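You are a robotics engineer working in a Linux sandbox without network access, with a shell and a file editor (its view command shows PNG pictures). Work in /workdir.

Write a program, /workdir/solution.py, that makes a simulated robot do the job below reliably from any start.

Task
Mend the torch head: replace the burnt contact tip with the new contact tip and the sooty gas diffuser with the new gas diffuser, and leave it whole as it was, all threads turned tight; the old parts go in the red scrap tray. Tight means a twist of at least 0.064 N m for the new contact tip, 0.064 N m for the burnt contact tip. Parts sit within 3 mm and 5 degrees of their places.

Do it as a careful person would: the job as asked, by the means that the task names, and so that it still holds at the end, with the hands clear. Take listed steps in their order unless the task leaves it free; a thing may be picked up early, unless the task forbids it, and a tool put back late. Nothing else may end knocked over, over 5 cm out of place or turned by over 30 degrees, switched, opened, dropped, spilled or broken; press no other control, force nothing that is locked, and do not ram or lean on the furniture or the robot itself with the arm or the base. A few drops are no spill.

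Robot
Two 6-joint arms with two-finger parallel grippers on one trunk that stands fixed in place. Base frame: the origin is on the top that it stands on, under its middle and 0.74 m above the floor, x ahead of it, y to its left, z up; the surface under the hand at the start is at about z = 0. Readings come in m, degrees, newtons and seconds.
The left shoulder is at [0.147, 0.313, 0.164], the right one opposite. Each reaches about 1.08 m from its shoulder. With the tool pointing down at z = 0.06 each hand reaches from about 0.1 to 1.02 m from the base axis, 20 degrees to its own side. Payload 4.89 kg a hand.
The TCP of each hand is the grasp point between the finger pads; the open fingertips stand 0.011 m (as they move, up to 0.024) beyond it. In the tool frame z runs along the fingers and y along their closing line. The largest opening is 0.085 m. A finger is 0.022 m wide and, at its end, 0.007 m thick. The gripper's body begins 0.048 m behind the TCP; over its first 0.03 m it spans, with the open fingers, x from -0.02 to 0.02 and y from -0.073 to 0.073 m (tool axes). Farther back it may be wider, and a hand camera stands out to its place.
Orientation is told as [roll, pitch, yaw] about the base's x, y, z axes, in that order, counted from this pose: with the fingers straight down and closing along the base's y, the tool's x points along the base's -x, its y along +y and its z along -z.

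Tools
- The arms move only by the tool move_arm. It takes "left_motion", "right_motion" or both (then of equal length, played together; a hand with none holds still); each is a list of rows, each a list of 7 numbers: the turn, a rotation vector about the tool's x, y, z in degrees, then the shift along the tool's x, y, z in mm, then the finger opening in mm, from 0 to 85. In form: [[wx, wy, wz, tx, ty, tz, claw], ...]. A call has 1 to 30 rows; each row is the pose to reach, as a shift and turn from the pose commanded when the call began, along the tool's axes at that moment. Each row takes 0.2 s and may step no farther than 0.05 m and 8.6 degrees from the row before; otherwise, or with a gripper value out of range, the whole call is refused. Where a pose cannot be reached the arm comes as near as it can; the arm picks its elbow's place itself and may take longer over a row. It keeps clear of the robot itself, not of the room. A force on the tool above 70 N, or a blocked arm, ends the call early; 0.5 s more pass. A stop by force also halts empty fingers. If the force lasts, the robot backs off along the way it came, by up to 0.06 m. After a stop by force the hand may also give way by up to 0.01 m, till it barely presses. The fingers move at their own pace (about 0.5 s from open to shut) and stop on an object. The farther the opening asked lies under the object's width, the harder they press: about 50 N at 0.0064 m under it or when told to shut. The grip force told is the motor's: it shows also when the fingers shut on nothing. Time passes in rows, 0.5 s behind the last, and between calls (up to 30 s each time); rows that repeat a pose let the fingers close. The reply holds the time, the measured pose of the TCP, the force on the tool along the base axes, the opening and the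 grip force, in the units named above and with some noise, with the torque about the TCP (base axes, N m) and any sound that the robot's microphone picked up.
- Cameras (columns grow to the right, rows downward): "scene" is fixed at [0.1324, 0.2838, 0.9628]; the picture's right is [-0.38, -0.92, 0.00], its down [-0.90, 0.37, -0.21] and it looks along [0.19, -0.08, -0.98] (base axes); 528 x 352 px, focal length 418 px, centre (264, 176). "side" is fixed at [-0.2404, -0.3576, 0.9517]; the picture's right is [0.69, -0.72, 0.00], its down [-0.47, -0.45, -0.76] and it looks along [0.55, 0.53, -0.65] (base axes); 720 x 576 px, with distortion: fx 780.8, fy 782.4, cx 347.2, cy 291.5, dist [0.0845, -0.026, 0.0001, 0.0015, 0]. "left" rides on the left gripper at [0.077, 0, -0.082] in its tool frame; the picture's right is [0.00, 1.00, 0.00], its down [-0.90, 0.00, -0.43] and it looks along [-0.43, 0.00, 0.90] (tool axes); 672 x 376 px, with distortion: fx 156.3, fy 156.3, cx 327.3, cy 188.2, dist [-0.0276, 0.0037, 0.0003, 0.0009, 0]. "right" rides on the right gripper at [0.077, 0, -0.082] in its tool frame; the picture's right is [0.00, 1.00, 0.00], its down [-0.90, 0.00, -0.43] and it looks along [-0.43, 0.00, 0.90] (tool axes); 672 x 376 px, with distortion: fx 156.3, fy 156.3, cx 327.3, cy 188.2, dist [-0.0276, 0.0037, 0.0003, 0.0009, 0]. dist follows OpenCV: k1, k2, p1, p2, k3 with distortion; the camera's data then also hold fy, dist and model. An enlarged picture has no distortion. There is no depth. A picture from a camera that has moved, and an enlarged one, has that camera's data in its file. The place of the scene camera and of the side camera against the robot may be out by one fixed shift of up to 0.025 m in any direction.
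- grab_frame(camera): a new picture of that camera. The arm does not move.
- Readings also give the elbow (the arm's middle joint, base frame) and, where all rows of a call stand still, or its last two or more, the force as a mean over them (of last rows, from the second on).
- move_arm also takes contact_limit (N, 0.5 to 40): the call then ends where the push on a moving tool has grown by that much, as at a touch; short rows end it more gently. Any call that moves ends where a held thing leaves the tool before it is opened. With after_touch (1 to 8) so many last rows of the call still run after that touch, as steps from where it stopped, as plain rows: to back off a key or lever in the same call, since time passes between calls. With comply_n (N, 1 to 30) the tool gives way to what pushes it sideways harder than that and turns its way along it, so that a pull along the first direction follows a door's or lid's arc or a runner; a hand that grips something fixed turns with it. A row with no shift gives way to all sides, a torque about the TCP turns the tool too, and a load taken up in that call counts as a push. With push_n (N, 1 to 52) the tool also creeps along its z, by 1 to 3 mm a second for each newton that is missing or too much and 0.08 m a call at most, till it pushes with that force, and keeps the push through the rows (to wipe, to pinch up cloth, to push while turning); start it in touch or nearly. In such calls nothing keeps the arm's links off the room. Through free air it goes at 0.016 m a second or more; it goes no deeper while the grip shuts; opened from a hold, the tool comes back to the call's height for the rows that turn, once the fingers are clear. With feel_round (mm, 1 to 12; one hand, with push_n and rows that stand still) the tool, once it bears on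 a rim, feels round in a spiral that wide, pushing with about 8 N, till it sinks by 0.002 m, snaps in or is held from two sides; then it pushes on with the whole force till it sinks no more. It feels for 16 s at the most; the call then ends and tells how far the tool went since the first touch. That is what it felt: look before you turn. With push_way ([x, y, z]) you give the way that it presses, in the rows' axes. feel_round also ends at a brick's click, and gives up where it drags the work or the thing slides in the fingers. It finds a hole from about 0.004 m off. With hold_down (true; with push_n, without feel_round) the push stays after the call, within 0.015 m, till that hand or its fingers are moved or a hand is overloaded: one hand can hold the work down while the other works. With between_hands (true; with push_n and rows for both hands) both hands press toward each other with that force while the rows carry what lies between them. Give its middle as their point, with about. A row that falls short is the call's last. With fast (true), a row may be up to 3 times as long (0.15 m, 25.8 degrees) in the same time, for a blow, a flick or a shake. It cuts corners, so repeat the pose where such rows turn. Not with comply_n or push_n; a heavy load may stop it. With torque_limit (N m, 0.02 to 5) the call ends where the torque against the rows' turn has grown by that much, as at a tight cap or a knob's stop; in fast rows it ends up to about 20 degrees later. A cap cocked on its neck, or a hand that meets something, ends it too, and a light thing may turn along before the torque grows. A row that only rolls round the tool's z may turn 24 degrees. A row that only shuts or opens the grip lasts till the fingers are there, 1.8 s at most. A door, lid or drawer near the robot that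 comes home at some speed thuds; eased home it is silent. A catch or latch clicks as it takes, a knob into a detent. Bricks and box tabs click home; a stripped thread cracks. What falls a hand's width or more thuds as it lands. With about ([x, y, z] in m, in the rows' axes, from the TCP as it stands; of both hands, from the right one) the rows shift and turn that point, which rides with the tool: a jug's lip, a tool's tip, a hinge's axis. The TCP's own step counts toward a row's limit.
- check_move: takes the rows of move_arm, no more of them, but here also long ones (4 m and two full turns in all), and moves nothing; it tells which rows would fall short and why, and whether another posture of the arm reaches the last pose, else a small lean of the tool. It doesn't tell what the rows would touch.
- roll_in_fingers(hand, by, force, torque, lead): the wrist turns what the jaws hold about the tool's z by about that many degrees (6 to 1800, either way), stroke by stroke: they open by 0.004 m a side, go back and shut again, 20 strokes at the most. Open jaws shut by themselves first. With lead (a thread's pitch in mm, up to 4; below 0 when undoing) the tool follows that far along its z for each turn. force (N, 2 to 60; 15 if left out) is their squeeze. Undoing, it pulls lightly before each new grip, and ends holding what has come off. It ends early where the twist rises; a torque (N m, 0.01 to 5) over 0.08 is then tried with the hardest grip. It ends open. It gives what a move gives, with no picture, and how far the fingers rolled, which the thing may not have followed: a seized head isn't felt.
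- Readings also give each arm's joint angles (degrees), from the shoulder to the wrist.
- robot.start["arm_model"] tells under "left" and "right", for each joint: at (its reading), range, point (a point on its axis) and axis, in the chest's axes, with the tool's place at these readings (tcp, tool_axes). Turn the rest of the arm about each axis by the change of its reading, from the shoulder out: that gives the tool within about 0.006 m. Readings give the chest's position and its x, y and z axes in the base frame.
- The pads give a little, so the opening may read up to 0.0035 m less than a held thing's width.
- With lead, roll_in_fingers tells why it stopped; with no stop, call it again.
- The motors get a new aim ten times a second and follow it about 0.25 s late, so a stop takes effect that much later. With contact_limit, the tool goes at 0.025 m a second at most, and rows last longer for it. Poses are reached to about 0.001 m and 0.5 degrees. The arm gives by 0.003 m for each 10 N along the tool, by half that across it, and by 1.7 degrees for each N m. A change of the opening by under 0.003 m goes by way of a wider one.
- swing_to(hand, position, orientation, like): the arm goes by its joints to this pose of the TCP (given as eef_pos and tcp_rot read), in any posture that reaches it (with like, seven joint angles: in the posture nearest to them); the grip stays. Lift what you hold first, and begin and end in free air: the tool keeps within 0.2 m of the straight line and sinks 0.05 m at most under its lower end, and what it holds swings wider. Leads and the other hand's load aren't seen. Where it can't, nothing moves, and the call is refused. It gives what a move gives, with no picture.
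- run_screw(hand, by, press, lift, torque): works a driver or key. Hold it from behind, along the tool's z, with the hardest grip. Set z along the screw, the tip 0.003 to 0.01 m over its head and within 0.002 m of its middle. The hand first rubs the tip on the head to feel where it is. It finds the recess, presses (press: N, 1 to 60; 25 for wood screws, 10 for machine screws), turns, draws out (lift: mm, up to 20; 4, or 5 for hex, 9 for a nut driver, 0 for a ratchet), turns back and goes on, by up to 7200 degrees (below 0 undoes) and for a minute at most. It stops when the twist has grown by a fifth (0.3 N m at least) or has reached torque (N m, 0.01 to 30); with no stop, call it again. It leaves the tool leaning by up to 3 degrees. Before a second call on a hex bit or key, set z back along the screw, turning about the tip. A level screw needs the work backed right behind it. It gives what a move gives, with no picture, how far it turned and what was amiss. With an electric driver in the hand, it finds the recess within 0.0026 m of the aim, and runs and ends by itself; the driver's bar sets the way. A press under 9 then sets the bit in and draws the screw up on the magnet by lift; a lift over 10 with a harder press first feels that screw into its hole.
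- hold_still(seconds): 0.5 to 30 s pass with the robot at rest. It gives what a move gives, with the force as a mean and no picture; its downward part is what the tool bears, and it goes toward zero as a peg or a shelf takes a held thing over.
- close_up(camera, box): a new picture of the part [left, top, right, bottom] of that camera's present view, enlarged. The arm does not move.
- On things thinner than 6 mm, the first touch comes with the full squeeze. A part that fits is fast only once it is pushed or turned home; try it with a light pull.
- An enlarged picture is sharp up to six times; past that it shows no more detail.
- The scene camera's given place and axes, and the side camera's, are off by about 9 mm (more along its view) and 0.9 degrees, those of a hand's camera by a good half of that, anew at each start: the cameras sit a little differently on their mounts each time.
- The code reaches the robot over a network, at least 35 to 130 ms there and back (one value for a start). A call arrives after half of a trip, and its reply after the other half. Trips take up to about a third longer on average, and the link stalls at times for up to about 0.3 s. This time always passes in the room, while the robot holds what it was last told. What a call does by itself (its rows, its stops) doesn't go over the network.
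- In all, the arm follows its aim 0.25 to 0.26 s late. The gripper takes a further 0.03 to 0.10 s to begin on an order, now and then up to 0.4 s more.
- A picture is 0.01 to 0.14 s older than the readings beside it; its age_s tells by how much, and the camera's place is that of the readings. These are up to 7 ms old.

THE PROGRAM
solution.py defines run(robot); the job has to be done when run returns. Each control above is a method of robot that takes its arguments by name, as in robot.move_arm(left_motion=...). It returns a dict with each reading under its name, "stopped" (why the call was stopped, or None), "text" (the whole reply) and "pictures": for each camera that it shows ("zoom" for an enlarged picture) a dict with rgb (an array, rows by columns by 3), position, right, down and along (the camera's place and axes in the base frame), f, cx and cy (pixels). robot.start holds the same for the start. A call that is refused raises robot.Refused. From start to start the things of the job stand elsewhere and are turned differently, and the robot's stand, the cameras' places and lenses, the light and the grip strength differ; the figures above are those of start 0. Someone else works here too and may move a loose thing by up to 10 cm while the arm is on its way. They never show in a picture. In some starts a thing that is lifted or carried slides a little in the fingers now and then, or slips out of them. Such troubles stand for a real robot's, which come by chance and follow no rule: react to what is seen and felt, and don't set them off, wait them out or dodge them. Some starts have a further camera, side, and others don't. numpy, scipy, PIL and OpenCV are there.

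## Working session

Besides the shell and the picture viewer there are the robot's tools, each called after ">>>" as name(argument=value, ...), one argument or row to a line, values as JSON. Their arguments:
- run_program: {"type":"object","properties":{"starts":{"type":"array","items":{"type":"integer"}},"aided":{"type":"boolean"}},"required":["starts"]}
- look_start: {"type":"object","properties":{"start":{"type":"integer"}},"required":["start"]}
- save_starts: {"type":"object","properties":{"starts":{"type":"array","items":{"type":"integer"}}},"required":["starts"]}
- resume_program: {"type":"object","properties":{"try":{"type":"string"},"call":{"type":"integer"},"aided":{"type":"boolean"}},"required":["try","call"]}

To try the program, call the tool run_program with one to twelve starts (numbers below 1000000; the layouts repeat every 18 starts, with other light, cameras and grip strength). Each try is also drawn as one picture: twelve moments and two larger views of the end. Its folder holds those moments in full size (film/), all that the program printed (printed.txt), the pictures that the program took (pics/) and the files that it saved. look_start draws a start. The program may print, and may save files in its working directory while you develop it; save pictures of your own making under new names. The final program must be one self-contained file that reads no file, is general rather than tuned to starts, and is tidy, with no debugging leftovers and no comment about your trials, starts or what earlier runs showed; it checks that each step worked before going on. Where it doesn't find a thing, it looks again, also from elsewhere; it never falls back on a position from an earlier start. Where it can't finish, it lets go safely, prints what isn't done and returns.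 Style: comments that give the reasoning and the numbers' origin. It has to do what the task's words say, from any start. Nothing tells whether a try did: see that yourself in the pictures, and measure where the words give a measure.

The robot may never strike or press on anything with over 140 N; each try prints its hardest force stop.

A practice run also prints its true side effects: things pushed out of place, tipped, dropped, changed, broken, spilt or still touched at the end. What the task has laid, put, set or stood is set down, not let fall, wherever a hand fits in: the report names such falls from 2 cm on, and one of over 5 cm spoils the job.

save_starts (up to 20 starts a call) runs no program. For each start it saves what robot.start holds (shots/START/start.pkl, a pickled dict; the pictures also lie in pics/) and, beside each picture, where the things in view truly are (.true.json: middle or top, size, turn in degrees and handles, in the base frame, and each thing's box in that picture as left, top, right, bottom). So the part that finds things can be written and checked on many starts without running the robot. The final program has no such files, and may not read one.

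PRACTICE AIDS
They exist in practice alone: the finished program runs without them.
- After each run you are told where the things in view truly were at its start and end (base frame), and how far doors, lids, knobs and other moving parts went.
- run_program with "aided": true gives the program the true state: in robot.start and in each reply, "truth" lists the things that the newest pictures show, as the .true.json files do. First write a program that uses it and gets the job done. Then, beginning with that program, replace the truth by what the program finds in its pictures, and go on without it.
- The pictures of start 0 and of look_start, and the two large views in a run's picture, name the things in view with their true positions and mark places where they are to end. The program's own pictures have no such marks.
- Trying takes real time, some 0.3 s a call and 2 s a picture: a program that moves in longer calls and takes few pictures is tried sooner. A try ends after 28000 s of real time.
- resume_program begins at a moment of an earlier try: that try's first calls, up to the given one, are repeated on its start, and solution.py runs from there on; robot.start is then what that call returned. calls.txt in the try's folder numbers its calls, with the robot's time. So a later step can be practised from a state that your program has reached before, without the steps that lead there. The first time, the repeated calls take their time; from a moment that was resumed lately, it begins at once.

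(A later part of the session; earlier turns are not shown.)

```bash
cd /workdir; cat dev/src/a_head.py dev/src/b_vision.py
```

```text
"""Mend the torch head: change the contact tip and the gas diffuser.

The leaflet gives the order. Nozzle off (it pulls off), diffuser off, burnt tip
unscrewed; then the new tip screwed in, the new diffuser slid over it and the
nozzle clicked on. The right hand does all of it and sees with its own camera,
whose mount it first measures on the torch.

Units: mm, degrees, N and N m; base frame, with the table top at z = 0.
A hand pose is (x, y, z, yaw, tilt). The hand's own frame sits at the TCP and
lines up with the base frame at zero angles: the fingers point along -z and
close along y, and the camera is on the -x side, which a positive tilt raises.
"""
import heapq
from collections import namedtuple
from functools import lru_cache
from itertools import islice, product

import cv2
import numpy as np
from scipy.optimize import least_squares
from scipy.spatial.transform import Rotation

UP = np.array([0.0, 0.0, 1.0])

# The torch and its mount, as measured in enlarged pictures.
PLATE_TOP = 8.0
LABEL_SIZE = (30.4, 76.4)   # the white label on the plate
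LABEL_TO_AXIS = 28.0        # from the label's middle to the torch's axis
HOLDER_TOP = 145.0          # the mouth of the threaded tip holder
THREAD_START = 143.0        # a tip drops this far into the mouth before it bites
PITCH = 1.5

# The task asks for 0.064 N m. A mean of three torque readings is good to 0.01 N m,
# so this is safely over it, and under the 0.15 N m or so at which the pads slip.
TIGHT = 0.105

# The gripper. Its linkage pushes the fingertips out as they shut, to 24 mm
# beyond the TCP at the most; the pads are 22 mm wide.
FINGERTIP, PAD_HALF_WIDTH = 23.5, 11.0
MAX_OPENING = 85.0
SQUEEZE = 12.0              # aiming this far under a part's width gives the full grip
PLAY = 14.0                 # open fingers stand this much wider than the part
TILT_RANGE = (-38.0, 62.0)  # beyond these the camera or the palm nears the table

# Colours as tones (log R/G, log G/B, log G) against the label's white, which
# takes out the light's strength and cast. Each comes with its spread.
Colour = namedtuple('Colour', 'tone spread')
TABLE = Colour((0.12, 0.24, -0.43), (0.035, 0.06, 0.22))
TRAY_RED = Colour((0.65, 0.02, -1.05), (0.14, 0.10, 0.50))
WOOD = Colour((0.195, 0.24, -0.62), (0.025, 0.05, 0.20))
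PAPER = Colour((0.0, 0.0, 0.0), (0.05, 0.07, 0.25))
COPPER = Colour((0.41, 0.33, -0.60), (0.08, 0.07, 0.45))
STEEL = Colour((0.03, 0.03, -0.25), (0.045, 0.06, 0.30))
CERAMIC = Colour((0.01, 0.01, -0.03), (0.05, 0.06, 0.28))
SOOT = Colour((0.14, 0.10, -0.90), (0.045, 0.05, 0.22))
BURNT = Colour((0.12, 0.0, -1.33), (0.06, 0.06, 0.22))

# Where a part is: the middle of its foot and its axis, from foot to top.
Pose = namedtuple('Pose', 'foot axis')
# A solid to keep clear of: a box (its axes in columns) padded by a radius.
Box = namedtuple('Box', 'centre axes half pad')


class Setback(Exception):
    """A step did not work; it can be tried again after a new look."""


def unit(v):
    return v / np.maximum(np.linalg.norm(v, axis=-1, keepdims=True), 1e-9)


def heading(yaw):
    return np.array([np.cos(np.radians(yaw)), np.sin(np.radians(yaw)), 0.0])


def yaw_of(direction):
    return np.degrees(np.arctan2(direction[1], direction[0]))


def turned(yaw):
    return np.column_stack([heading(yaw), heading(yaw + 90), UP])


def hand_axes(yaw, tilt, roll=0.0):
    return Rotation.from_euler('xyz', [roll, tilt, yaw], degrees=True).as_matrix()


def wrapped(angle):
    return (angle + 180) % 360 - 180


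def frame_along(axis):
    """Some axes, in columns, whose z is the given one."""
    side = unit(np.cross(axis, UP if abs(axis[2]) < 0.9 else heading(90)))
    return np.column_stack([side, np.cross(axis, side), axis])


def lattice(xs, ys, zs=(0.0,)):
    return np.stack(np.meshgrid(xs, ys, zs, indexing='ij'), -1).reshape(-1, 3).astype(float)


def spread(reach, step):
    """Values from -reach to reach that include zero."""
    return step * np.arange(-int(reach / step), int(reach / step) + 1)


def circle(radius, z, count):
    """Points on a level circle round the z axis, and its tangents there."""
    out = np.array([heading(360 * (k + 0.5) / count) for k in range(count)])
    return radius * out + z * UP, np.cross(UP, out)


def level_box(centre, half, yaw=0.0, pad=0.0):
    return Box(np.array(centre, float), turned(yaw), np.array(half, float), pad)


def corners(box):
    return box.centre + (lattice((-1, 1), (-1, 1), (-1, 1)) * (box.half + box.pad)) @ box.axes.T


def distance(box, points):
    """From the box's surface to each point; below zero inside."""
    out = abs((points - box.centre) @ box.axes) - box.half
    return np.linalg.norm(np.maximum(out, 0), axis=-1) + np.minimum(out.max(-1), 0) - box.pad


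def covers(box, points, margin=0.0):
    """Whether points lie over a level box, seen from above."""
    return (abs((points - box.centre) @ box.axes)[..., :2] < box.half[:2] + margin).all(-1)


class Shape:
    """A turned part, given by (height, radius) pairs from its foot up."""

    def __init__(self, outside, bore, rims, radius, waist, grip, seat):
        self.outside, self.bore = np.array(outside, float), np.array(bore, float)
        self.rims = rims        # the circles that show as edges
        self.radius = radius    # half the width that the fingers feel
        self.waist = waist      # the middle of the stretch that has the full width
        self.grip = grip        # the TCP's height over the foot in a straight grip
        self.seat = seat        # the foot's height on the torch when home
        self.length = self.outside[-1, 0]
        self.gap = self.radius / 5  # spacing of model points and of search steps

    def centre(self, pose):
        return pose.foot + pose.axis * self.length / 2

    def box(self, pose):
        return Box(self.centre(pose), frame_along(pose.axis),
                   np.array([0, 0, self.length / 2]), self.radius)

    def posed(self, values):
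        """The pose given by the x, y, z of its centre and its axis' yaw and lean."""
        axis = hand_axes(*values[3:]) @ UP
        return Pose(values[:3] - axis * self.length / 2, axis)

    def half_height(self, axis):
        """The height of its centre over the floor as it stands or lies."""
        return self.length / 2 if abs(axis[2]) > 0.5 else self.radius

    def surface(self, pose):
        rings = [circle(np.interp(z, *self.outside.T), z, 8)[0] for z in np.linspace(0, self.length, 6)]
        return pose.foot + np.vstack(rings) @ frame_along(pose.axis).T

    def hidden(self, points, eye):
        """Which of its own points the part hides from an eye in its own frame."""
        steps = np.linspace(0.3, np.sqrt(self.length + self.radius), 40) ** 2
        rays = points[:, None] + steps[:, None] * unit(eye - points)[:, None]
        z, r, skin = rays[..., 2], np.hypot(rays[..., 0], rays[..., 1]), 0.12
        return ((z > skin) & (z < self.length - skin) & (r < np.interp(z, *self.outside.T) - skin)
                & (r > np.interp(z, *self.bore.T) + skin)).any(1)

    def outline(self, pose, eye):
        """The edges that an eye sees: points and tangents in the part's own frame."""
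        eye = (eye - pose.foot) @ frame_along(pose.axis)
        edges = [circle(r, z, int(2 * np.pi * r / self.gap)) for z, r in self.rims]
        for (z0, r0), (z1, r1) in zip(self.outside[:-1], self.outside[1:]):
            count = int((z1 - z0) / self.gap)
            if count == 0:
                continue
            # A cone shows two straight edges, where the line of sight grazes it.
            cosine = (r0 + (r1 - r0) / (z1 - z0) * (eye[2] - z0)) / (np.hypot(*eye[:2]) + 1e-6)
            for sign in (1, -1) if abs(cosine) < 1 else ():
                out = heading(yaw_of(eye) + sign * np.degrees(np.arccos(cosine)))
                low, high = r0 * out + z0 * UP, r1 * out + z1 * UP
                share = (np.arange(count)[:, None] + 0.5) / count
                edges.append((low + share * (high - low), np.tile(unit(high - low), (count, 1))))
        points, tangents = (np.vstack(column) for column in zip(*edges))
        seen = ~self.hidden(points, eye)
        return points[seen], tangents[seen]

    def face(self, pose, eye):
        """Points, in its own frame, that face the eye. Only these show the part's
        own colour: at a glancing angle the metal mirrors the table."""
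        eye = (eye - pose.foot) @ frame_along(pose.axis)
        patches = []
        for end, sign in ((0, -1), (-1, 1)):
            radius = (self.outside[end, 1] + max(self.bore[end, 1], 0)) / 2
            patches.append((circle(radius, self.outside[end, 0], 16)[0], np.tile(sign * UP, (16, 1))))
        for z in np.linspace(0.1, 0.9, 6) * self.length:
            points, tangents = circle(np.interp(z, *self.outside.T), z, 16)
            patches.append((points, np.cross(tangents, UP)))
        points, normals = (np.vstack(column) for column in zip(*patches))
        facing = (normals * unit(eye - points)).sum(1)
        return points[facing > 0.85 * facing.max()]


# Sizes as measured in enlarged pictures. The grips leave the fingertips 7 mm or
# more over the foot, clear of the table and of the torch's shoulders.
NOZZLE = Shape(outside=[(0, 14), (20.5, 14), (21.5, 13.3), (57, 13.3), (76, 9.8)],
               bore=[(0, 11.2), (57, 11.2), (76, 7.85)], rims=[(0, 14), (0, 11.2), (76, 9.8), (76, 7.85)],
               radius=13.5, waist=30, grip=45, seat=105)
DIFFUSER = Shape(outside=[(0, 10), (28, 10)], bore=[(0, 7), (28, 7)],
                 rims=[(0, 10), (0, 7), (28, 10), (28, 7)], radius=10, waist=14, grip=30, seat=127)
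TIP = Shape(outside=[(0, 3), (1.7, 4.1), (8, 4.1), (8.01, 5.85), (30, 5.85), (40, 3.4)],
            bore=[(0, -1), (40, -1)], rims=[(0, 3), (8, 5.85), (40, 3.4)],
            radius=6, waist=19, grip=36, seat=137)


class Part:
    def __init__(self, name, shape, colour, scrap=False):
        self.name, self.shape, self.colour, self.scrap = name, shape, colour, scrap
        self.pose = None    # where it was last seen or put; None if lost or in the hand
        self.missed = []    # the (yaw, tilt) of grips on it that came to nothing


# ---------------------------------------------------------------- seeing

# A pose fitted to a picture, the share of the outline's points that met an
# edge there, and the likeness of the colour.
Match = namedtuple('Match', 'pose met likeness')


def sample(image, pixels):
    """The image's values at any array of pixel positions."""
    flat = pixels.reshape(-1, 2).astype(np.float32)
    count = len(flat)
    rows = np.vstack([flat, np.zeros((-count % 1024, 2), np.float32)]).reshape(-1, 1024, 2)
    values = cv2.remap(image, rows, None, cv2.INTER_LINEAR, borderMode=cv2.BORDER_REPLICATE)
    return values.reshape(-1, *image.shape[2:])[:count].reshape(pixels.shape[:-1] + image.shape[2:])


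class View:
    """An enlarged, and so undistorted, picture of the hand camera.

    Its place is worked out from the TCP reading and the camera's mount. What is
    seen and where the hand goes then share one frame, whatever its own error.
    """

    def __init__(self, picture, tcp, axes, mount, white=None):
        self.rgb = np.ascontiguousarray(picture['rgb'], np.float32)
        self.smooth = cv2.GaussianBlur(self.rgb, (0, 0), 0.8)
        self.focal, self.middle = picture['f'], np.array([picture['cx'], picture['cy']])
        self.tcp, self.hand, self.white = tcp, axes, white
        self.set_mount(mount)

    def set_mount(self, mount):
        place, axes = mount
        self.eye, self.axes = self.tcp + self.hand @ place, axes @ self.hand.T

    def project(self, points):
        seen = (points - self.eye) @ self.axes.T
        return self.middle + self.focal * seen[..., :2] / np.maximum(seen[..., 2:], 1.0)

    def on_level(self, pixels, z):
        """Where the rays through these pixels meet the height z."""
        flat = (np.asarray(pixels, float) - self.middle) / self.focal
        rays = np.concatenate([flat, np.ones_like(flat[..., :1])], -1) @ self.axes
        return self.eye + rays * (z - self.eye[2]) / np.minimum(rays[..., 2:], -0.01)

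    def aim(self):
        """The point of the table in the middle of the picture."""
        return self.on_level(np.array(self.rgb.shape[1::-1]) / 2, 0)

    def shows(self, pixels, margin=2):
        size = np.array(self.rgb.shape[1::-1])
        return ((pixels > margin) & (pixels < size - 1 - margin)).all(-1)

    def scale(self, point):
        """Pixels a millimetre at that point."""
        return self.focal / ((point - self.eye) @ self.axes[2])

    def likeness(self, colour):
        """For each pixel, 1 where it has that colour and 0 where it is far from it."""
        light = np.log((self.smooth + 4) / (self.white + 4))    # 4 calms the grain in the dark
        red, green, blue = light.transpose(2, 0, 1)
        off = (np.dstack([red - green, green - blue, green]) - colour.tone) / colour.spread
        return np.exp(-0.5 * (off ** 2).sum(2)).astype(np.float32)

    def edge_field(self, blur):
        """For each pixel the direction of its edge as (cos, sin) of twice the angle,
        so that dark-to-light and light-to-dark count alike. Its length levels off
        at 1, so that one strong edge cannot outvote many faint ones."""
        image = cv2.GaussianBlur(self.rgb, (0, 0), blur)
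        dx, dy = cv2.Sobel(image, -1, 1, 0) * blur / 8, cv2.Sobel(image, -1, 0, 1) * blur / 8
        xx, yy, xy = (dx * dx).sum(2), (dy * dy).sum(2), (dx * dy).sum(2)
        field = np.dstack([xx - yy, 2 * xy]) / (xx + yy + 4.0 ** 2)[..., None]
        field[[0, -1]] = field[:, [0, -1]] = 0
        return field

    def across(self, points, tangents):
        """The pixels of edge points and the edges' normals in the picture."""
        pixels = self.project(points)
        along = unit(self.project(points + 0.1 * tangents) - pixels)
        return pixels, along[:, ::-1] * [-1, 1]

    def agreement(self, field, points, tangents, shifts):
        """How well the picture's edges run along a model's, for each shift of it (1 at best)."""
        nx, ny = self.across(points, tangents)[1].T
        wanted = np.column_stack([nx * nx - ny * ny, 2 * nx * ny])
        return (sample(field, self.project(points + shifts[:, None])) * wanted).sum(-1).mean(-1)

    def nearest_edges(self, pixels, normals, reach):
        """How far along each normal the picture has an edge, and how sure that is."""
        steps = spread(reach + 1, 0.5)
        lines = pixels[:, None] + steps[:, None] * normals[:, None]
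        beside = (normals[:, ::-1] * [1.5, -1.5])[:, None]
        colours = sum(sample(self.smooth, lines + k * beside) for k in (-1, 0, 1)) / 3
        slope, steps = np.linalg.norm(colours[:, 2:] - colours[:, :-2], axis=-1), steps[2:-2]
        before, at, after = slope[:, :-2], slope[:, 1:-1], slope[:, 2:]
        peaks = (at >= before) & (at > after)
        best = (peaks * np.sqrt(at) * np.exp(-(steps / reach) ** 2)).argmax(1)
        before, at, after = (v[np.arange(len(best)), best] for v in (before, at, after))
        between = np.clip((before - after) / np.minimum(before - 2 * at + after, -1e-6), -1, 1) / 4
        return steps[best] + between, at ** 2 / (at ** 2 + 5.0 ** 2) * peaks.any(1) * self.shows(pixels)

    def fit(self, model, start, leeway, reaches=(5, 3, 2, 2)):
        """Moves a model's edges onto the picture's, to a fraction of a pixel.

        model(values) gives points and tangents; leeway says how far each value
        may be off. Returns the values and the share of points that met an edge.
        """
        values, stiffness = np.array(start, float), np.diag(1 / np.square(leeway, dtype=float))
        for reach in reaches:
            pixels, normals = self.across(*model(values))
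            offsets, sure = self.nearest_edges(pixels, normals, reach)
            rates = np.column_stack([
                ((self.project(model(values + 0.01 * nudge)[0]) - pixels) * normals).sum(1) / 0.01
                for nudge in np.eye(len(values))])
            step = np.zeros(len(values))
            for width in reach * np.array([1, 0.5, 0.25, 0.25, 0.25]):  # strays count less and less
                weights = sure / (1 + ((rates @ step - offsets) / width) ** 2)
                step = np.linalg.solve(rates.T @ (rates * weights[:, None]) + stiffness,
                                       rates.T @ (weights * offsets) + stiffness @ (start - values))
            values += step
        return values, (sure * (abs(rates @ step - offsets) < 1.2)).mean()

    def from_above(self, image, z, centre, half):
        """An image of this view laid out on the level z, a pixel a millimetre,
        and the points that its pixels stand for."""
        xs, ys = centre[0] + spread(half[0], 1), centre[1] + spread(half[1], 1)
        points = lattice(xs, ys, [z]).reshape(len(xs), len(ys), 3)
        pixels = self.project(points)
        return sample(image, pixels) * self.shows(pixels), points


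def patches(mask):
    """The outlines of a mask's patches, the largest first."""
    found = cv2.findContours(mask.astype(np.uint8), cv2.RETR_LIST, cv2.CHAIN_APPROX_NONE)[0]
    return sorted(found, key=cv2.contourArea, reverse=True)


def rectangle_round(outline, points):
    """(x, y, yaw, short side, long side) round a patch in a view from above.
    The yaw runs along the short side, away from the robot."""
    (column, row), (first, second), angle = cv2.minAreaRect(outline)
    yaw = 90 - angle if first < second else -angle
    return np.array([*(points[0, 0, :2] + [row, column]), (yaw + 90) % 180 - 90,
                     min(first, second) + 1, max(first, second) + 1])


def find_labels(view, centre, half):
    """Bright rectangles of the label's size. The white is not known yet, so they
    are cut out at several levels round the table's brightness."""
    grey, points = view.from_above(view.rgb.mean(2), PLATE_TOP, centre, half)
    labels = []
    for level in np.array([1.1, 0.95, 0.8]) * np.median(view.rgb.mean(2)):
        for outline in patches(grey > level):
            label = rectangle_round(outline, points)
            filled = cv2.contourArea(outline) > 0.75 * label[3] * label[4]
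            if filled and (abs(label[3:] / LABEL_SIZE - 1) < [0.2, 0.12]).all():
                labels.append(label)
    return sorted(labels, key=lambda label: np.hypot(*(label[:2] - centre[:2])))


def label_corners(label):
    signs = np.array([[1, 1, 0], [-1, 1, 0], [-1, -1, 0], [1, -1, 0]])
    return [*label[:2], PLATE_TOP] + (signs * [*label[3:] / 2, 0]) @ turned(label[2]).T


def label_edges(label):
    ends = label_corners(label)
    sides = np.roll(ends, -1, 0) - ends
    points = ends + np.linspace(0.08, 0.92, 25)[:, None, None] * sides
    return points.reshape(-1, 3), np.tile(unit(sides), (25, 1))


def white_of(view, label):
    """The label's white; its print covers less than a quarter of it."""
    inside = [*label[:2], PLATE_TOP] + lattice(spread(12, 1), spread(34, 1)) @ turned(label[2]).T
    return np.percentile(sample(view.smooth, view.project(inside)), 75, axis=0)


def rim_edges(top):
    """The two circles of the nozzle's upper rim round the point top."""
    points, tangents = zip(*(circle(radius, 0, 50) for _, radius in NOZZLE.rims[2:]))
    return top + np.vstack(points), np.vstack(tangents)


def calibrate(views, mount, label):
    """Finds the camera's true mount, the label and the top of the nozzle together.

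    The given mount is off by some 5 mm, ten times what the diffuser's fit
    allows. With the hand turned to several yaws over the torch, only the true
    mount makes the label's corners and the nozzle's rim fall on the same points.
    """
    def mounted(error):
        return mount[0] + error[:3], Rotation.from_rotvec(error[3:], degrees=True).as_matrix() @ mount[1]

    def marks(label, top):
        return np.vstack([label_corners(label), top + circle(NOZZLE.outside[-1, 1], 0, 4)[0]])

    def misses(values):
        for view in views:
            view.set_mount(mounted(values[:6]))
        off = np.array([view.project(marks(values[6:11], values[11:])) for view in views]) - seen
        # Marks are good to 0.2 pixels; the mount's leeway is that of the robot's data.
        return np.r_[off.ravel() / 0.2, values[:3] / 6, values[3:6] / 0.6,
                     (values[9:11] - LABEL_SIZE) / 0.3, (values[13] - height) / 0.3]

    height = NOZZLE.seat + NOZZLE.length
    values = np.r_[np.zeros(6), label, *label[:2], height]
    for shifts in (lattice(spread(9, 0.7), spread(9, 0.7), spread(18, 3)),
                   lattice(spread(2, 0.5), spread(2, 0.5))):    # a second round with the first one's mount
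        seen = []
        for view in views:
            view.set_mount(mounted(values[:6]))
            labels = find_labels(view, values[6:8], (70, 70))
            if not labels:
                raise Setback('the label on the plate is not in view')
            found = view.fit(label_edges, labels[0], (20,) * 5)[0]
            top = np.r_[found[:2], height] + LABEL_TO_AXIS * heading(found[2])
            votes = view.agreement(view.edge_field(1.5), *rim_edges(top), shifts)
            top, met = view.fit(rim_edges, top + shifts[votes.argmax()], (20, 20, 10), (3, 2, 2))
            if met < 0.6:
                raise Setback('the rim of the nozzle is not in view')
            seen.append(view.project(marks(found, top)))
        values = least_squares(misses, values).x
    if np.sqrt(np.mean(misses(values) ** 2)) > 4:
        raise Setback('the views of the torch do not agree')
    return mounted(values[:6]), values[6:11], values[11:]


def find_flat(view, colour, size):
    """A flat box of that colour and size (short side, long side, height), or None.
    It is cut out at several levels of likeness, and must have a sharp rim."""
    short, long, height = size
    like, points = view.from_above(view.likeness(colour), height, view.aim(), (260, 480))
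    field = view.edge_field(1.2)
    for level in (0.1, 0.2, 0.35, 0.5):
        mask = cv2.morphologyEx((like > level).astype(np.uint8), cv2.MORPH_OPEN, np.ones((5, 5)))
        for outline in patches(mask)[:8]:
            found = rectangle_round(outline, points)
            excess, axes = found[3:] - (short, long), turned(found[2])[:2, :2]
            if (excess < -6).any() or (excess > 8 + height / 2).any():
                continue
            # The walls that face the camera widen the patch on that side.
            facing = np.clip((view.eye[:2] - found[:2]) @ axes / found[3:], -1, 1)
            centre = found[:2] - axes @ (facing * np.maximum(excess, 0) / 2)
            edges, tangents = label_edges(np.r_[centre, found[2], short, long])
            shifts = lattice(spread(2, 1), spread(2, 1), [height - PLATE_TOP])
            if view.agreement(field, edges, tangents, shifts).max() > 0.35:
                return level_box([*centre, height / 2], np.divide(size, 2), found[2])
    return None


def find_leaflet(view):
    """The middle of the leaflet's front edge, 420 mm long, and the yaw that leads
    away behind it; None unless all of that edge shows."""
    like, points = view.from_above(view.likeness(PAPER), 0, view.aim(), (320, 480))
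    mask = cv2.morphologyEx((like > 0.3).astype(np.uint8), cv2.MORPH_CLOSE, np.ones((3, 3)))
    # The torch's shadow may cut the sheet in two; the label is too small to count.
    sheets = [outline for outline in patches(mask) if cv2.contourArea(outline) > 2800]
    mask = cv2.drawContours(np.zeros_like(mask), sheets, -1, 1, cv2.FILLED)
    for outline in patches(cv2.morphologyEx(mask, cv2.MORPH_CLOSE, np.ones((1, 91)))):
        hull = cv2.convexHull(outline)[:, 0]
        hull = points[hull[:, 1], hull[:, 0]]
        sides = np.roll(hull, -1, 0) - hull
        inward = unit(np.cross(UP, sides))
        inward *= np.sign(((hull.mean(0) - hull) * inward).sum(1))[:, None]
        front = np.argmax(np.linalg.norm(sides, axis=1) * (inward[:, 0] > 0.7))
        depth, along = ((hull - hull[front]) @ np.column_stack([inward[front], unit(sides[front])])).T
        along = along[depth < 8]
        if 390 < np.ptp(along) < 450:
            return hull[front] + unit(sides[front]) * (along.min() + along.max()) / 2, yaw_of(inward[front])
    return None


def likely_places(view, part, masks):
    """Points on the table, the likeliest first, where a patch has the part's colour
    and about its size. masks are boxes round things that are known to be others."""
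    like, radius = view.likeness(part.colour), part.shape.radius
    for box in masks:
        outline = np.clip(view.project(corners(box)), -5000, 5000).astype(np.int32)
        cv2.fillConvexPoly(like, cv2.convexHull(outline), 0)
    table = np.zeros_like(like)
    for outline in patches(view.likeness(TABLE) > 0.4)[:1]:
        cv2.fillConvexPoly(table, cv2.convexHull(outline), 1)
    like, points = view.from_above(like * table, radius, view.aim(), (260, 480))
    votes = cv2.GaussianBlur(like, (0, 0), 0.6 * radius) - cv2.GaussianBlur(like, (0, 0), 2.5 * radius)
    peaks = (votes == cv2.dilate(votes, np.ones((41, 41)))) & (votes > 0.04)
    return points[peaks][np.argsort(-votes[peaks])]


def merit(match):
    return match.met + 0.5 * match.likeness


def best_match(view, part, trials, step, leeway, tip=None):
    """Searches the picture for a part by its outline and its colour.

    A trial is (centres, yaw, lean): places, step apart, to try with one direction
    of the axis. The best few are fitted finely, within the leeway of these five values.
    tip is the foot of a standing contact tip that hides some of the part.
    """
    shape = part.shape
    step *= view.scale(trials[0][0][0])
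    field, like = view.edge_field(max(1.0, 0.57 * step)), view.likeness(part.colour)

    def in_sight(points):
        return np.ones(len(points), bool) if tip is None else ~TIP.hidden(points - tip, view.eye - tip)

    def edges(pose):
        points, tangents = (vectors @ frame_along(pose.axis).T for vectors in shape.outline(pose, view.eye))
        seen = in_sight(pose.foot + points)
        return pose.foot + points[seen], tangents[seen]

    def colour(pose, shifts):
        face = pose.foot + shape.face(pose, view.eye) @ frame_along(pose.axis).T
        return sample(like, view.project(face[in_sight(face)] + shifts[:, None])).mean(-1)

    def rough(centres, yaw, lean):
        middle = centres.mean(0)
        pose, shifts = shape.posed(np.r_[middle, yaw, lean]), centres - middle
        votes = view.agreement(field, *edges(pose), shifts) + 0.5 * colour(pose, shifts)
        return votes.max(), np.r_[centres[votes.argmax()], yaw, lean]

    def fine(start):
        first = shape.posed(start)
        points, tangents = edges(first)

        def model(values):
            pose = shape.posed(values)
            swing = Rotation.from_rotvec(np.cross(first.axis, pose.axis)).as_matrix()
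            return pose.foot + (points - first.foot) @ swing.T, tangents @ swing.T
        values, met = view.fit(model, start, leeway, (max(3, 1.15 * step), 3, 2, 2))
        return Match(shape.posed(values), met, colour(shape.posed(values), np.zeros((1, 3)))[0])

    starts = sorted((rough(*trial) for trial in trials), key=lambda trial: -trial[0])[:5]
    return max((fine(start) for _, start in starts), key=merit)


def match_resting(view, part, near, floor_under):
    """The part standing on either end or lying any way round, close to the line of sight to near."""
    shape, trials, leeway = part.shape, [], (10, 10, 0.3, 10, 0.5)
    offsets = spread(12 + shape.length / 4, 0.7 * shape.gap)
    for yaw, lean in [(0, 0), (0, 180)] + [(yaw, 90) for yaw in range(0, 360, 10)]:
        height = shape.half_height(hand_axes(yaw, lean) @ UP)
        centres = view.on_level(view.project(near), floor_under(near) + height) + lattice(offsets, offsets)
        centres[:, 2] = floor_under(centres) + height
        trials.append((centres, yaw, lean))
    first = best_match(view, part, trials, 0.7 * shape.gap, leeway)
    if abs(first.pose.axis[2]) > 0.5:
        return first
    # The flanks of a lying part are faint beside its shadow: it takes a finer
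    # search to tell the two apart, and the part's foot from its top.
    centres = shape.centre(first.pose) + lattice(spread(5, 0.5), spread(5, 0.5))
    trials = [(centres, yaw_of(first.pose.axis) + way + turn, 90) for way in (0, 180) for turn in spread(7.5, 1.5)]
    return max(first, best_match(view, part, trials, 0.5, leeway), key=merit)


def match_on_torch(view, part, torch):
    """The part upright on the torch's axis, home or at any height over that."""
    shape = part.shape
    centres = torch + lattice(spread(1, 0.5), spread(1, 0.5), spread(2, 0.5)) + shape.length / 2 * UP
    trials = [(centres + height * UP, 0, 0) for height in np.arange(shape.seat, HOLDER_TOP + 12, 4)]
    return best_match(view, part, trials, 0.5, (0.2, 0.2, 5, 0.1, 0.5),
                      tip=torch + TIP.seat * UP if shape is DIFFUSER else None)


def match_in_hand(view, part, expected):
    """The part along the fingers, in a view in the hand's frame. One view cannot tell
    a shift along the line of sight, so only a slide along the fingers is searched for."""
    shape = part.shape
    lean = np.degrees(np.arctan2(expected.axis[0], expected.axis[2]))
    centres = shape.centre(expected) + lattice([0], [0], spread(2, 0.5))
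    trials = [(centres + slide * UP, 0, lean) for slide in range(-28, 13, 4)]
    return best_match(view, part, trials, 0.5, (0.05, 0.05, 5, 0.05, 0.05))
```

```bash
cd /workdir; cat dev/src/c_bench.py dev/src/d_arm.py
```

```text
# ---------------------------------------------------------------- planning


def block_of_points(xs, ys, zs, spacing):
    return lattice(*(np.linspace(low, high, int((high - low) / spacing) + 2) for low, high in (xs, ys, zs)))


@lru_cache
def hand_model(opening):
    """The fingers and the rest of the hand as (points in the hand's frame, padding).
    The sizes are the robot's data, filled in from pictures of the hand."""
    inner, wide = opening / 2, (-PAD_HALF_WIDTH, PAD_HALF_WIDTH)
    finger = np.vstack([block_of_points(wide, (inner, inner + 8), (-FINGERTIP, -10), 5),
                        block_of_points(wide, (inner, inner + 20), (-9, 15), 8)])
    links = np.vstack([block_of_points((-16, 16), (inner, inner + 37), (18, 48), 12),
                       block_of_points((-17, 17), (0, 70), (51, 78), 12)])
    palm = np.vstack([circle(38, z, 18)[0] for z in range(81, 170, 14)])
    camera = block_of_points((-97, -45), (-20, 20), (62, 102), 13)
    socket = block_of_points((35, 52), (-15, 15), (95, 160), 15)
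    return [(np.vstack([finger, finger * [1, -1, 1]]), 0.0),
            (np.vstack([links, links * [1, -1, 1], palm, camera, socket]), 3.0)]


def transformed(pose, axes, shift):
    return Pose(axes @ pose.foot + shift, axes @ pose.axis)


def held_pose(part, tcp, axes):
    """The part's pose in the hand's frame once the fingers have shut on it there."""
    shape = part.shape
    pose = transformed(part.pose, axes.T, -axes.T @ tcp)
    axis = unit(pose.axis * ([0, 1, 0] if abs(pose.axis[1]) > 0.5 else [1, 0, 1]))
    if shape is DIFFUSER and axis[2] < 0:   # both its ends are alike
        axis = -axis
    return Pose(shape.centre(pose) * [1, 0, 1] - axis * shape.length / 2, axis)


def width_of(shape, held):
    return shape.length if abs(held.axis[1]) > 0.5 else 2 * shape.radius


def opening_for(shape, held):
    return min(width_of(shape, held) + PLAY, MAX_OPENING)


def ways_to_rest(held):
    """The tilts of the hand at which the part can be put down, each with the quarter
    turns that it then still lacks to stand on its foot; the fewest first."""
    if abs(held.axis[1]) > 0.5:
        return [(0.0, 1)]
    upright = -np.degrees(np.arctan2(held.axis[0], held.axis[2]))
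    ways = [(wrapped(upright - 90 * turns), abs(turns)) for turns in (0, 1, -1, 2)]
    return [way for way in ways if TILT_RANGE[0] <= way[0] <= TILT_RANGE[1]]


def is_straight(shape, held):
    """Whether the part can go on the torch as it is held. The tip is turned about
    the hand's axis, so it must lie on it; for the others the hand can make up."""
    aside, lean = (1.0, 2.0) if shape is TIP else (6.0, 5.0)
    return (held.axis[2] > np.cos(np.radians(lean)) and abs(held.foot[0]) < aside
            and -3 < -held.foot[2] - shape.grip < 9)


def pose_to_put(held, centre, shape, yaw, tilt):
    """The hand pose that brings the centre of the held part to that point."""
    return np.r_[centre - hand_axes(yaw, tilt) @ shape.centre(held), yaw, tilt]


class Bench:
    """What stands on the table, and which poses of the hand keep clear of it."""

    def __init__(self, start, parts):
        self.parts = parts
        self.torch = self.tray = self.block = self.leaflet = self.plate = None
        self.mount, self.bright, self.bare = [], [], np.zeros((0, 3))
        self.arm_base, other_base = (1000 * np.array(start['arm_model'][side]['point'][0]) * [1, 1, 0]
                                     for side in ('right', 'left'))
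        # The trunk's foot and pole, and the left arm up to its shoulder.
        self.robot = [level_box((0, 0, 20), (0, 0, 20), pad=62), level_box((0, 0, 500), (0, 0, 500), pad=40),
                      level_box(other_base + 80 * UP, (0, 0, 80), pad=85)]

    def set_torch(self, torch, yaw):
        """Lays out the torch's mount from its axis; x leads away from the label."""
        def box(centre, half, pad=0.0):
            return level_box(torch + turned(yaw) @ centre, half, yaw, pad)
        self.torch, self.plate = torch, box((19, 0, 4), (64, 60, 4))
        bolts = [box((x, y, 7), (0, 0, 0), 7) for x in (-34, 72) for y in (-49, 49)]
        clamp = box((47, 0, 29), (23, 23, 29))
        self.mount = [self.plate, clamp, *bolts,
                      box((82, 0, 31), (12, 11, 11)),       # the brass inlet
                      box((12, 0, 40), (6, 0, 12), 10),     # the bend of the neck
                      box((0, 0, 80), (0, 0, 35), 13.5),    # the neck, its ring and the collar
                      box((0, 0, 130), (0, 0, 10), 6.5)]    # the tip holder
        self.bright = [clamp, *bolts, box((-LABEL_TO_AXIS, 0, PLATE_TOP), (*np.divide(LABEL_SIZE, 2), 0), 2)]

    def note(self, view):
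        """Updates the tray, the block, the leaflet and the bare table from a wide view."""
        self.tray = find_flat(view, TRAY_RED, (90, 110, 22)) or self.tray
        self.block = find_flat(view, WOOD, (40, 40, 14)) or self.block
        front = find_leaflet(view)
        if front:
            # It is 300 mm tall and leans back by 27 degrees; 24 is on the safe side.
            axes = hand_axes(front[1], 24)
            self.leaflet = Box(front[0] + axes @ [40, 0, 150], axes, np.array([40, 215, 150]), 0.0)
        like, points = view.from_above(view.likeness(TABLE), 0, self.torch, (260, 340))
        bare = cv2.erode((cv2.medianBlur(like, 5) > 0.05).astype(np.uint8), np.ones((61, 61)), borderValue=0)
        self.bare = np.vstack([self.bare, points[::20, ::20][bare[::20, ::20] > 0]])
        self.bare = np.unique(self.bare, axis=0)

    def masks(self):
        """The known things that have colours like those of the parts."""
        return self.bright + ([self.leaflet] if self.leaflet else [])

    def on_torch(self, part):
        return part.pose is not None and part.pose.foot[2] > NOZZLE.seat - 5

    def in_tray(self, part):
        return (part.pose is not None and self.tray is not None
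                and covers(self.tray, part.shape.centre(part.pose), -5))

    def floor_under(self, points):
        floor = np.zeros(np.shape(points)[:-1])
        for box, top in ((self.plate, PLATE_TOP), (self.tray, 4.0), (self.block, 14.0)):
            if box is not None:
                floor = np.where(covers(box, points), top, floor)
        return floor

    def solids(self, without=None):
        """Everything but the table and one part, as boxes."""
        solids = self.robot + self.mount + [box for box in (self.block, self.leaflet) if box]
        if self.tray:   # its floor is 4 mm thick and its walls 5
            centre, axes, half, _ = self.tray
            solids.append(Box(centre * [1, 1, 0], axes, np.array([*half[:2], 4]), 0.0))
            for side in np.vstack([np.eye(3)[:2], -np.eye(3)[:2]]):
                solids.append(Box(centre + axes @ (side * (half - 2.5)), axes, np.where(side, 2.5, half), 0.0))
        return solids + [part.shape.box(part.pose) for part in self.parts if part.pose and part is not without]

    def bearing(self, wrist):
        """The yaw of the right arm's plane, which passes 134 mm beside the wrist.
        The hand turns 175 degrees to either side of it."""
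        out = (wrist - self.arm_base)[:2]
        return yaw_of(out) - np.degrees(np.arcsin(min(1.0, 134 / np.linalg.norm(out))))

    def yaws(self, point, first=0.0, step=15):
        """The yaws, in steps from the first, that the wrist allows over that point."""
        middle = self.bearing(point)
        yaws = middle + wrapped(first + np.arange(0, 360, step) - middle)
        return yaws[abs(yaws - middle) < 168]

    def gaps(self, pose, opening, load, solids):
        """How far the fingers, the hand, the wrist and the load (rows) stay from the
        solids (columns); a last column holds their heights over the table."""
        axes = hand_axes(*pose[3:])
        # By the arm's model the wrist's joints lie 242 mm behind the TCP, 100 mm
        # on from there and 127 mm to the side. A tilt can bring them low.
        wrist = pose[:3] + 242 * axes[:, 2]
        side = heading(self.bearing(wrist) - 90)
        bend = wrist + 100 * unit(np.cross(side, axes[:, 2]))
        joints = np.array([wrist - 55 * axes[:, 2], wrist, (wrist + bend) / 2, bend,
                           bend + 64 * side, bend + 127 * side])
        groups = [(pose[:3] + points @ axes.T, pad) for points, pad in hand_model(round(opening)) + load]
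        return np.array([[distance(box, points).min() - pad for box in solids] + [points[:, 2].min() - pad]
                         for points, pad in groups + [(joints, 62.0)]])

    def route(self, start, goal, opening, load):
        """The straight way from start to a pose over the goal, raised where it would
        come within 15 mm of something. It also passes over the height of the tallest
        loose part, since someone may have moved that."""
        def clear(pose):
            gaps = self.gaps(pose, opening, load, solids)
            return gaps[:, len(self.robot):].min() > 15 and gaps[:, -1].min() > NOZZLE.length + 8
        solids, change = self.solids(), goal - start
        count = int(max(np.linalg.norm(change[:3]) / 25, np.linalg.norm(change[3:]) / 7)) + 2
        poses = np.linspace(start, goal, count)
        for pose in poses:
            while not clear(pose):
                pose[2] += 8
        heights = poses[:, 2]   # one hump, with no dips between two things
        poses[:, 2] = np.minimum(np.maximum.accumulate(heights), np.maximum.accumulate(heights[::-1])[::-1])
        return poses

    def ranked(self, options, solids):
        """Of options (cost, pose, opening, load), the poses that touch nothing, the best
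        first. Nearness to each solid adds to the cost: 4 at 5 mm, 0.3 at 20 mm. That
        is dear to work out, so it is only done for those that may still come first."""
        queue = [(option[0], index, False) for index, option in enumerate(options)]
        heapq.heapify(queue)
        while queue:
            cost, index, rated = heapq.heappop(queue)
            if rated:
                yield options[index][1]
                continue
            gaps = self.gaps(*options[index][1:], solids)
            if gaps.min() > 0.5:
                nearness = np.exp(-gaps[:, :-1].min(0) / 6).sum() + np.exp(-gaps[1, -1] / 6)
                heapq.heappush(queue, (cost + 10 * nearness, index, True))

    def grips(self, part):
        """Poses in which to grip a loose part, the best first.

        A part that is to be mounted has to end up straight in the fingers. A lying
        one is taken with the hand tilted one way and stood up with it tilted the
        other way; each such putting down and gripping anew costs 4.
        """
        shape, (foot, axis) = part.shape, part.pose
        centre, standing = shape.centre(part.pose), abs(axis[2]) > 0.5
        floor = centre[2] - shape.half_height(axis)
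        options = []
        for yaw in self.yaws(centre) if standing else self.yaws(centre, yaw_of(axis), 90):
            endwise = abs(heading(yaw + 90) @ axis) > 0.5
            pinch = centre if endwise else foot + shape.waist * axis
            for tilt, aside in product((0, 15, -15, 32, -32, 55), (0, 6, -6)):
                # The fingertips' lower corner ends as low as in the straight grip, or
                # just clear of the floor if the part lies.
                low = floor + (shape.grip - FINGERTIP if standing else 1.5)
                tips = np.array([*pinch[:2], low + PAD_HALF_WIDTH * abs(np.sin(np.radians(tilt)))])
                axes = hand_axes(yaw, tilt)
                tcp = tips + aside * heading(yaw) + FINGERTIP * axes[:, 2]
                held = held_pose(part, tcp, axes)
                cost = abs(yaw) / 200 + abs(tilt) / 50 + abs(aside) / 8 + 2 * endwise
                cost += 3 * sum(abs(yaw - old[0]) < 40 and abs(tilt - old[1]) < 10 for old in part.missed)
                if not part.scrap and not is_straight(shape, held):
                    cost += 4 * (1 + ways_to_rest(held)[0][1])
                options.append((cost, np.r_[tcp, yaw, tilt], opening_for(shape, held), []))
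        return self.ranked(options, self.solids(without=part))

    def free_spots(self, near):
        """Bare spots with room round them for any later grip, each with a cost."""
        room = np.min([distance(box, self.bare + 20 * UP) for box in self.solids()], 0)
        costs = np.maximum(110 - room, 0) / 10 + np.linalg.norm((self.bare - near)[:, :2], axis=1) / 100
        return [(costs[k], self.bare[k]) for k in np.argsort(costs)[:25] if room[k] > 35]

    def tray_spots(self):
        spots = self.tray.centre + lattice(spread(12, 12), spread(24, 12)) @ self.tray.axes.T
        return [(0.0, spot * [1, 1, 0]) for spot in spots]

    def puts(self, part, held, spots):
        """Poses that hold the part 2 mm over one of the spots, the best first."""
        shape, options = part.shape, []
        load = [(shape.surface(held), 0.0)]
        for (cost, spot), (tilt, turns) in product(spots, ways_to_rest(held)):
            for yaw in self.yaws(spot, step=30):
                axis = hand_axes(yaw, tilt) @ held.axis
                centre = spot + (self.floor_under(spot) + shape.half_height(axis) + 2) * UP
                total = cost + abs(yaw) / 200 + abs(tilt) / 50
                if not part.scrap:
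                    # To stand a lying part up, the hand leans over its top: turn that away from the torch.
                    total += 4 * turns + 2 * (1 + axis @ unit(self.torch - spot))
                options.append((total, pose_to_put(held, centre, shape, yaw, tilt), opening_for(shape, held), load))
        return self.ranked(options, self.solids())


# ---------------------------------------------------------------- moving


class Arm:
    """One arm, moved by poses in the base frame."""

    def __init__(self, robot, side):
        self.robot, self.side = robot, side
        self.width = None   # that of the part in the fingers
        self.read(robot.start)
        self.claw = min(self.opening, MAX_OPENING)

    def read(self, reply):
        def reading(name):
            return np.array(reply[f'{self.side}_{name}'], float)
        roll, tilt, yaw = reading('tcp_rot')
        joints = reading('joint angles')
        rough = joints[0] - joints[-1]  # the joints tell which turn of the wrist the yaw is on
        self.pose = np.r_[1000 * reading('eef_pos'), rough + wrapped(yaw - rough), tilt]
        self.tcp, self.axes = self.pose[:3], hand_axes(yaw, tilt, roll)
        self.opening, self.twist = 1000 * float(reading('opening')), reading('torque')[2]
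        # A held part reads up to 3.5 mm under its width; empty fingers go 12 mm under it.
        if self.width and ('left the tool' in (reply['stopped'] or '') or self.opening < self.width - 4.5):
            self.width = None
            raise Setback('the part has slipped out of the fingers')

    def rows(self, poses):
        """The rows for these poses. The tool's x and z are the hand's, reversed."""
        rows, turn = [], np.zeros(3)
        for pose in poses:
            short = Rotation.from_matrix(self.axes.T @ hand_axes(*pose[3:])).as_rotvec(degrees=True)
            turn = min(short, short - 360 * unit(short), key=lambda way: np.linalg.norm(way - turn))
            row = np.r_[turn, self.axes.T @ (pose[:3] - self.tcp)] * [-1, 1, -1, -1, 1, -1]
            rows.append([*row.tolist(), self.claw])
        return rows

    def send(self, rows, **options):
        """Plays the rows. Returns whether a limit among the options ended them."""
        try:
            reply = self.robot.move_arm(**{self.side + '_motion': rows}, **options)
        except self.robot.Refused as why:
            raise Setback(f'a move was refused: {why}')
        self.read(reply)
        if reply['stopped'] and not options:
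            raise Setback(reply['stopped'])
        return bool(reply['stopped'])

    def rest(self, seconds=0.5):
        self.read(self.robot.hold_still(seconds=seconds))

    def can_follow(self, poses):
        some = [poses[k] for k in np.unique(np.linspace(0, len(poses) - 1, 12).astype(int))]
        return 'every row is in reach' in self.robot.check_move(**{self.side + '_motion': self.rows(some)})['text']

    def follow(self, waypoints, step=40.0, **options):
        """Goes through the waypoints, step mm and 7 degrees a row at the most."""
        poses = [self.pose]
        for goal in waypoints:
            change = goal - poses[-1]
            count = int(max(np.linalg.norm(change[:3]) / step, np.linalg.norm(change[3:]) / 7.01)) + 1
            poses.extend(np.linspace(poses[-1], goal, count + 1)[1:])
        for first in range(1, len(poses), 20):
            piece = poses[first:first + 20]
            if self.send(self.rows(piece), **options):
                return True
            if np.linalg.norm(self.tcp - piece[-1][:3]) > 10:
                raise Setback('the arm fell short of its aim')
        return False

    def at_height(self, z):
        return np.r_[self.tcp[:2], z, self.pose[3:]]

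    def settle(self, goal):
        """A long move ends a millimetre or two off; a correction or two leave half of one."""
        for _ in range(8):
            off = goal - self.pose
            if np.hypot(*off[:2]) < 0.55 and abs(off[2]) < 1.0 and abs(off[3:]).max() < 0.7:
                break
            self.follow([self.pose + 0.8 * off])

    def lower(self, z, step, force=4.0):
        """Goes straight down to z. Returns whether it touched something first."""
        return self.follow([self.at_height(z)], step, contact_limit=force)

    def stay(self, count, **options):
        return self.send([[0, 0, 0, 0, 0, 0, self.claw]] * count, **options)

    def feel_round(self):
        """Bears lightly on a rim and feels round for the hole."""
        self.stay(3, push_n=6, feel_round=2)

    def roll(self, degrees, rate, lead=0.0, **options):
        """Turns the hand about its own axis, clockwise from above, rate degrees a row,
        and goes down by lead mm a turn."""
        turns = np.linspace(0, degrees, int(np.ceil(abs(degrees) / rate)) + 1)[1:].tolist()
        return self.send([[0, 0, turn, 0, 0, lead * turn / 360, self.claw] for turn in turns], **options)

    def comes_up(self, pull):
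        """Aims that many mm higher, which pulls with 3 N for each, and tells whether
        the part came along. If it held, the pull is taken off again."""
        before = self.tcp[2]
        self.send([[0, 0, 0, 0, 0, -min(k, pull), self.claw] for k in range(1, pull + 3)])
        if self.tcp[2] - before > pull / 2:
            return True
        self.send([[0, 0, 0, 0, 0, pull, self.claw]])
        return False

    def open(self, opening):
        self.width, self.claw = None, float(opening)
        self.stay(2)

    def grip(self, width):
        self.claw = float(max(width - SQUEEZE, 0))
        self.stay(4)
        if not width - 3.5 < self.opening < width + 2:
            raise Setback(f'the fingers shut to {self.opening:.1f} mm on a part of {width:.0f} mm')
        self.width = width


def park(arm, base):
    """Swings the left arm round its base to behind it: its shoulder and hand would
    stand in the right hand's way over the tray. 420 mm high it clears all on the table."""
    out = arm.tcp - base
    first, radius = yaw_of(out), np.hypot(*out[:2])
    poses = []
    for share in np.linspace(0, 1, 21)[1:]:
        turn = share * (142 - first)
        place = base + np.interp(share, (0, 0.33, 0.75, 1), (radius, 400, 400, 500)) * heading(first + turn)
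        poses.append(np.array([*place[:2], arm.tcp[2] + share * (420 - arm.tcp[2]), arm.pose[3] + turn, 0]))
    arm.follow(poses, 45)


class Camera:
    """The hand camera of an arm."""

    def __init__(self, arm):
        picture = arm.robot.start['pictures'][arm.side]
        self.arm, self.white = arm, None
        self.size = np.array(picture['rgb'].shape[1::-1])
        self.focal, self.middle = picture['f'], np.array([picture['cx'], picture['cy']])
        self.mount = (arm.axes.T @ (1000 * np.array(picture['position']) - arm.tcp),
                      np.array([picture[axis] for axis in ('right', 'down', 'along')]) @ arm.axes)

    def look(self, point, zoom, own_frame=False):
        """An enlarged view round a point of the base frame or of the hand's own."""
        arm = self.arm
        arm.rest()
        tcp, axes = (np.zeros(3), np.eye(3)) if own_frame else (arm.tcp, arm.axes)
        seen = self.mount[1] @ (axes.T @ (point - tcp) - self.mount[0])
        half = self.size / (2 * zoom)
        middle = np.clip(self.middle + self.focal * seen[:2] / max(seen[2], 1), half, self.size - half)
        box = np.round(np.r_[middle - half, middle + half]).astype(int).tolist()
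        picture = arm.robot.close_up(camera=arm.side, box=box)['pictures']['zoom']
        return View(picture, tcp, axes, self.mount, self.white)

    def look_ahead(self):
        """The widest view without the fingers in it: its middle lies straight under the camera."""
        return self.look(self.arm.tcp + self.arm.axes @ (self.mount[0] - 400 * UP), 2)
```

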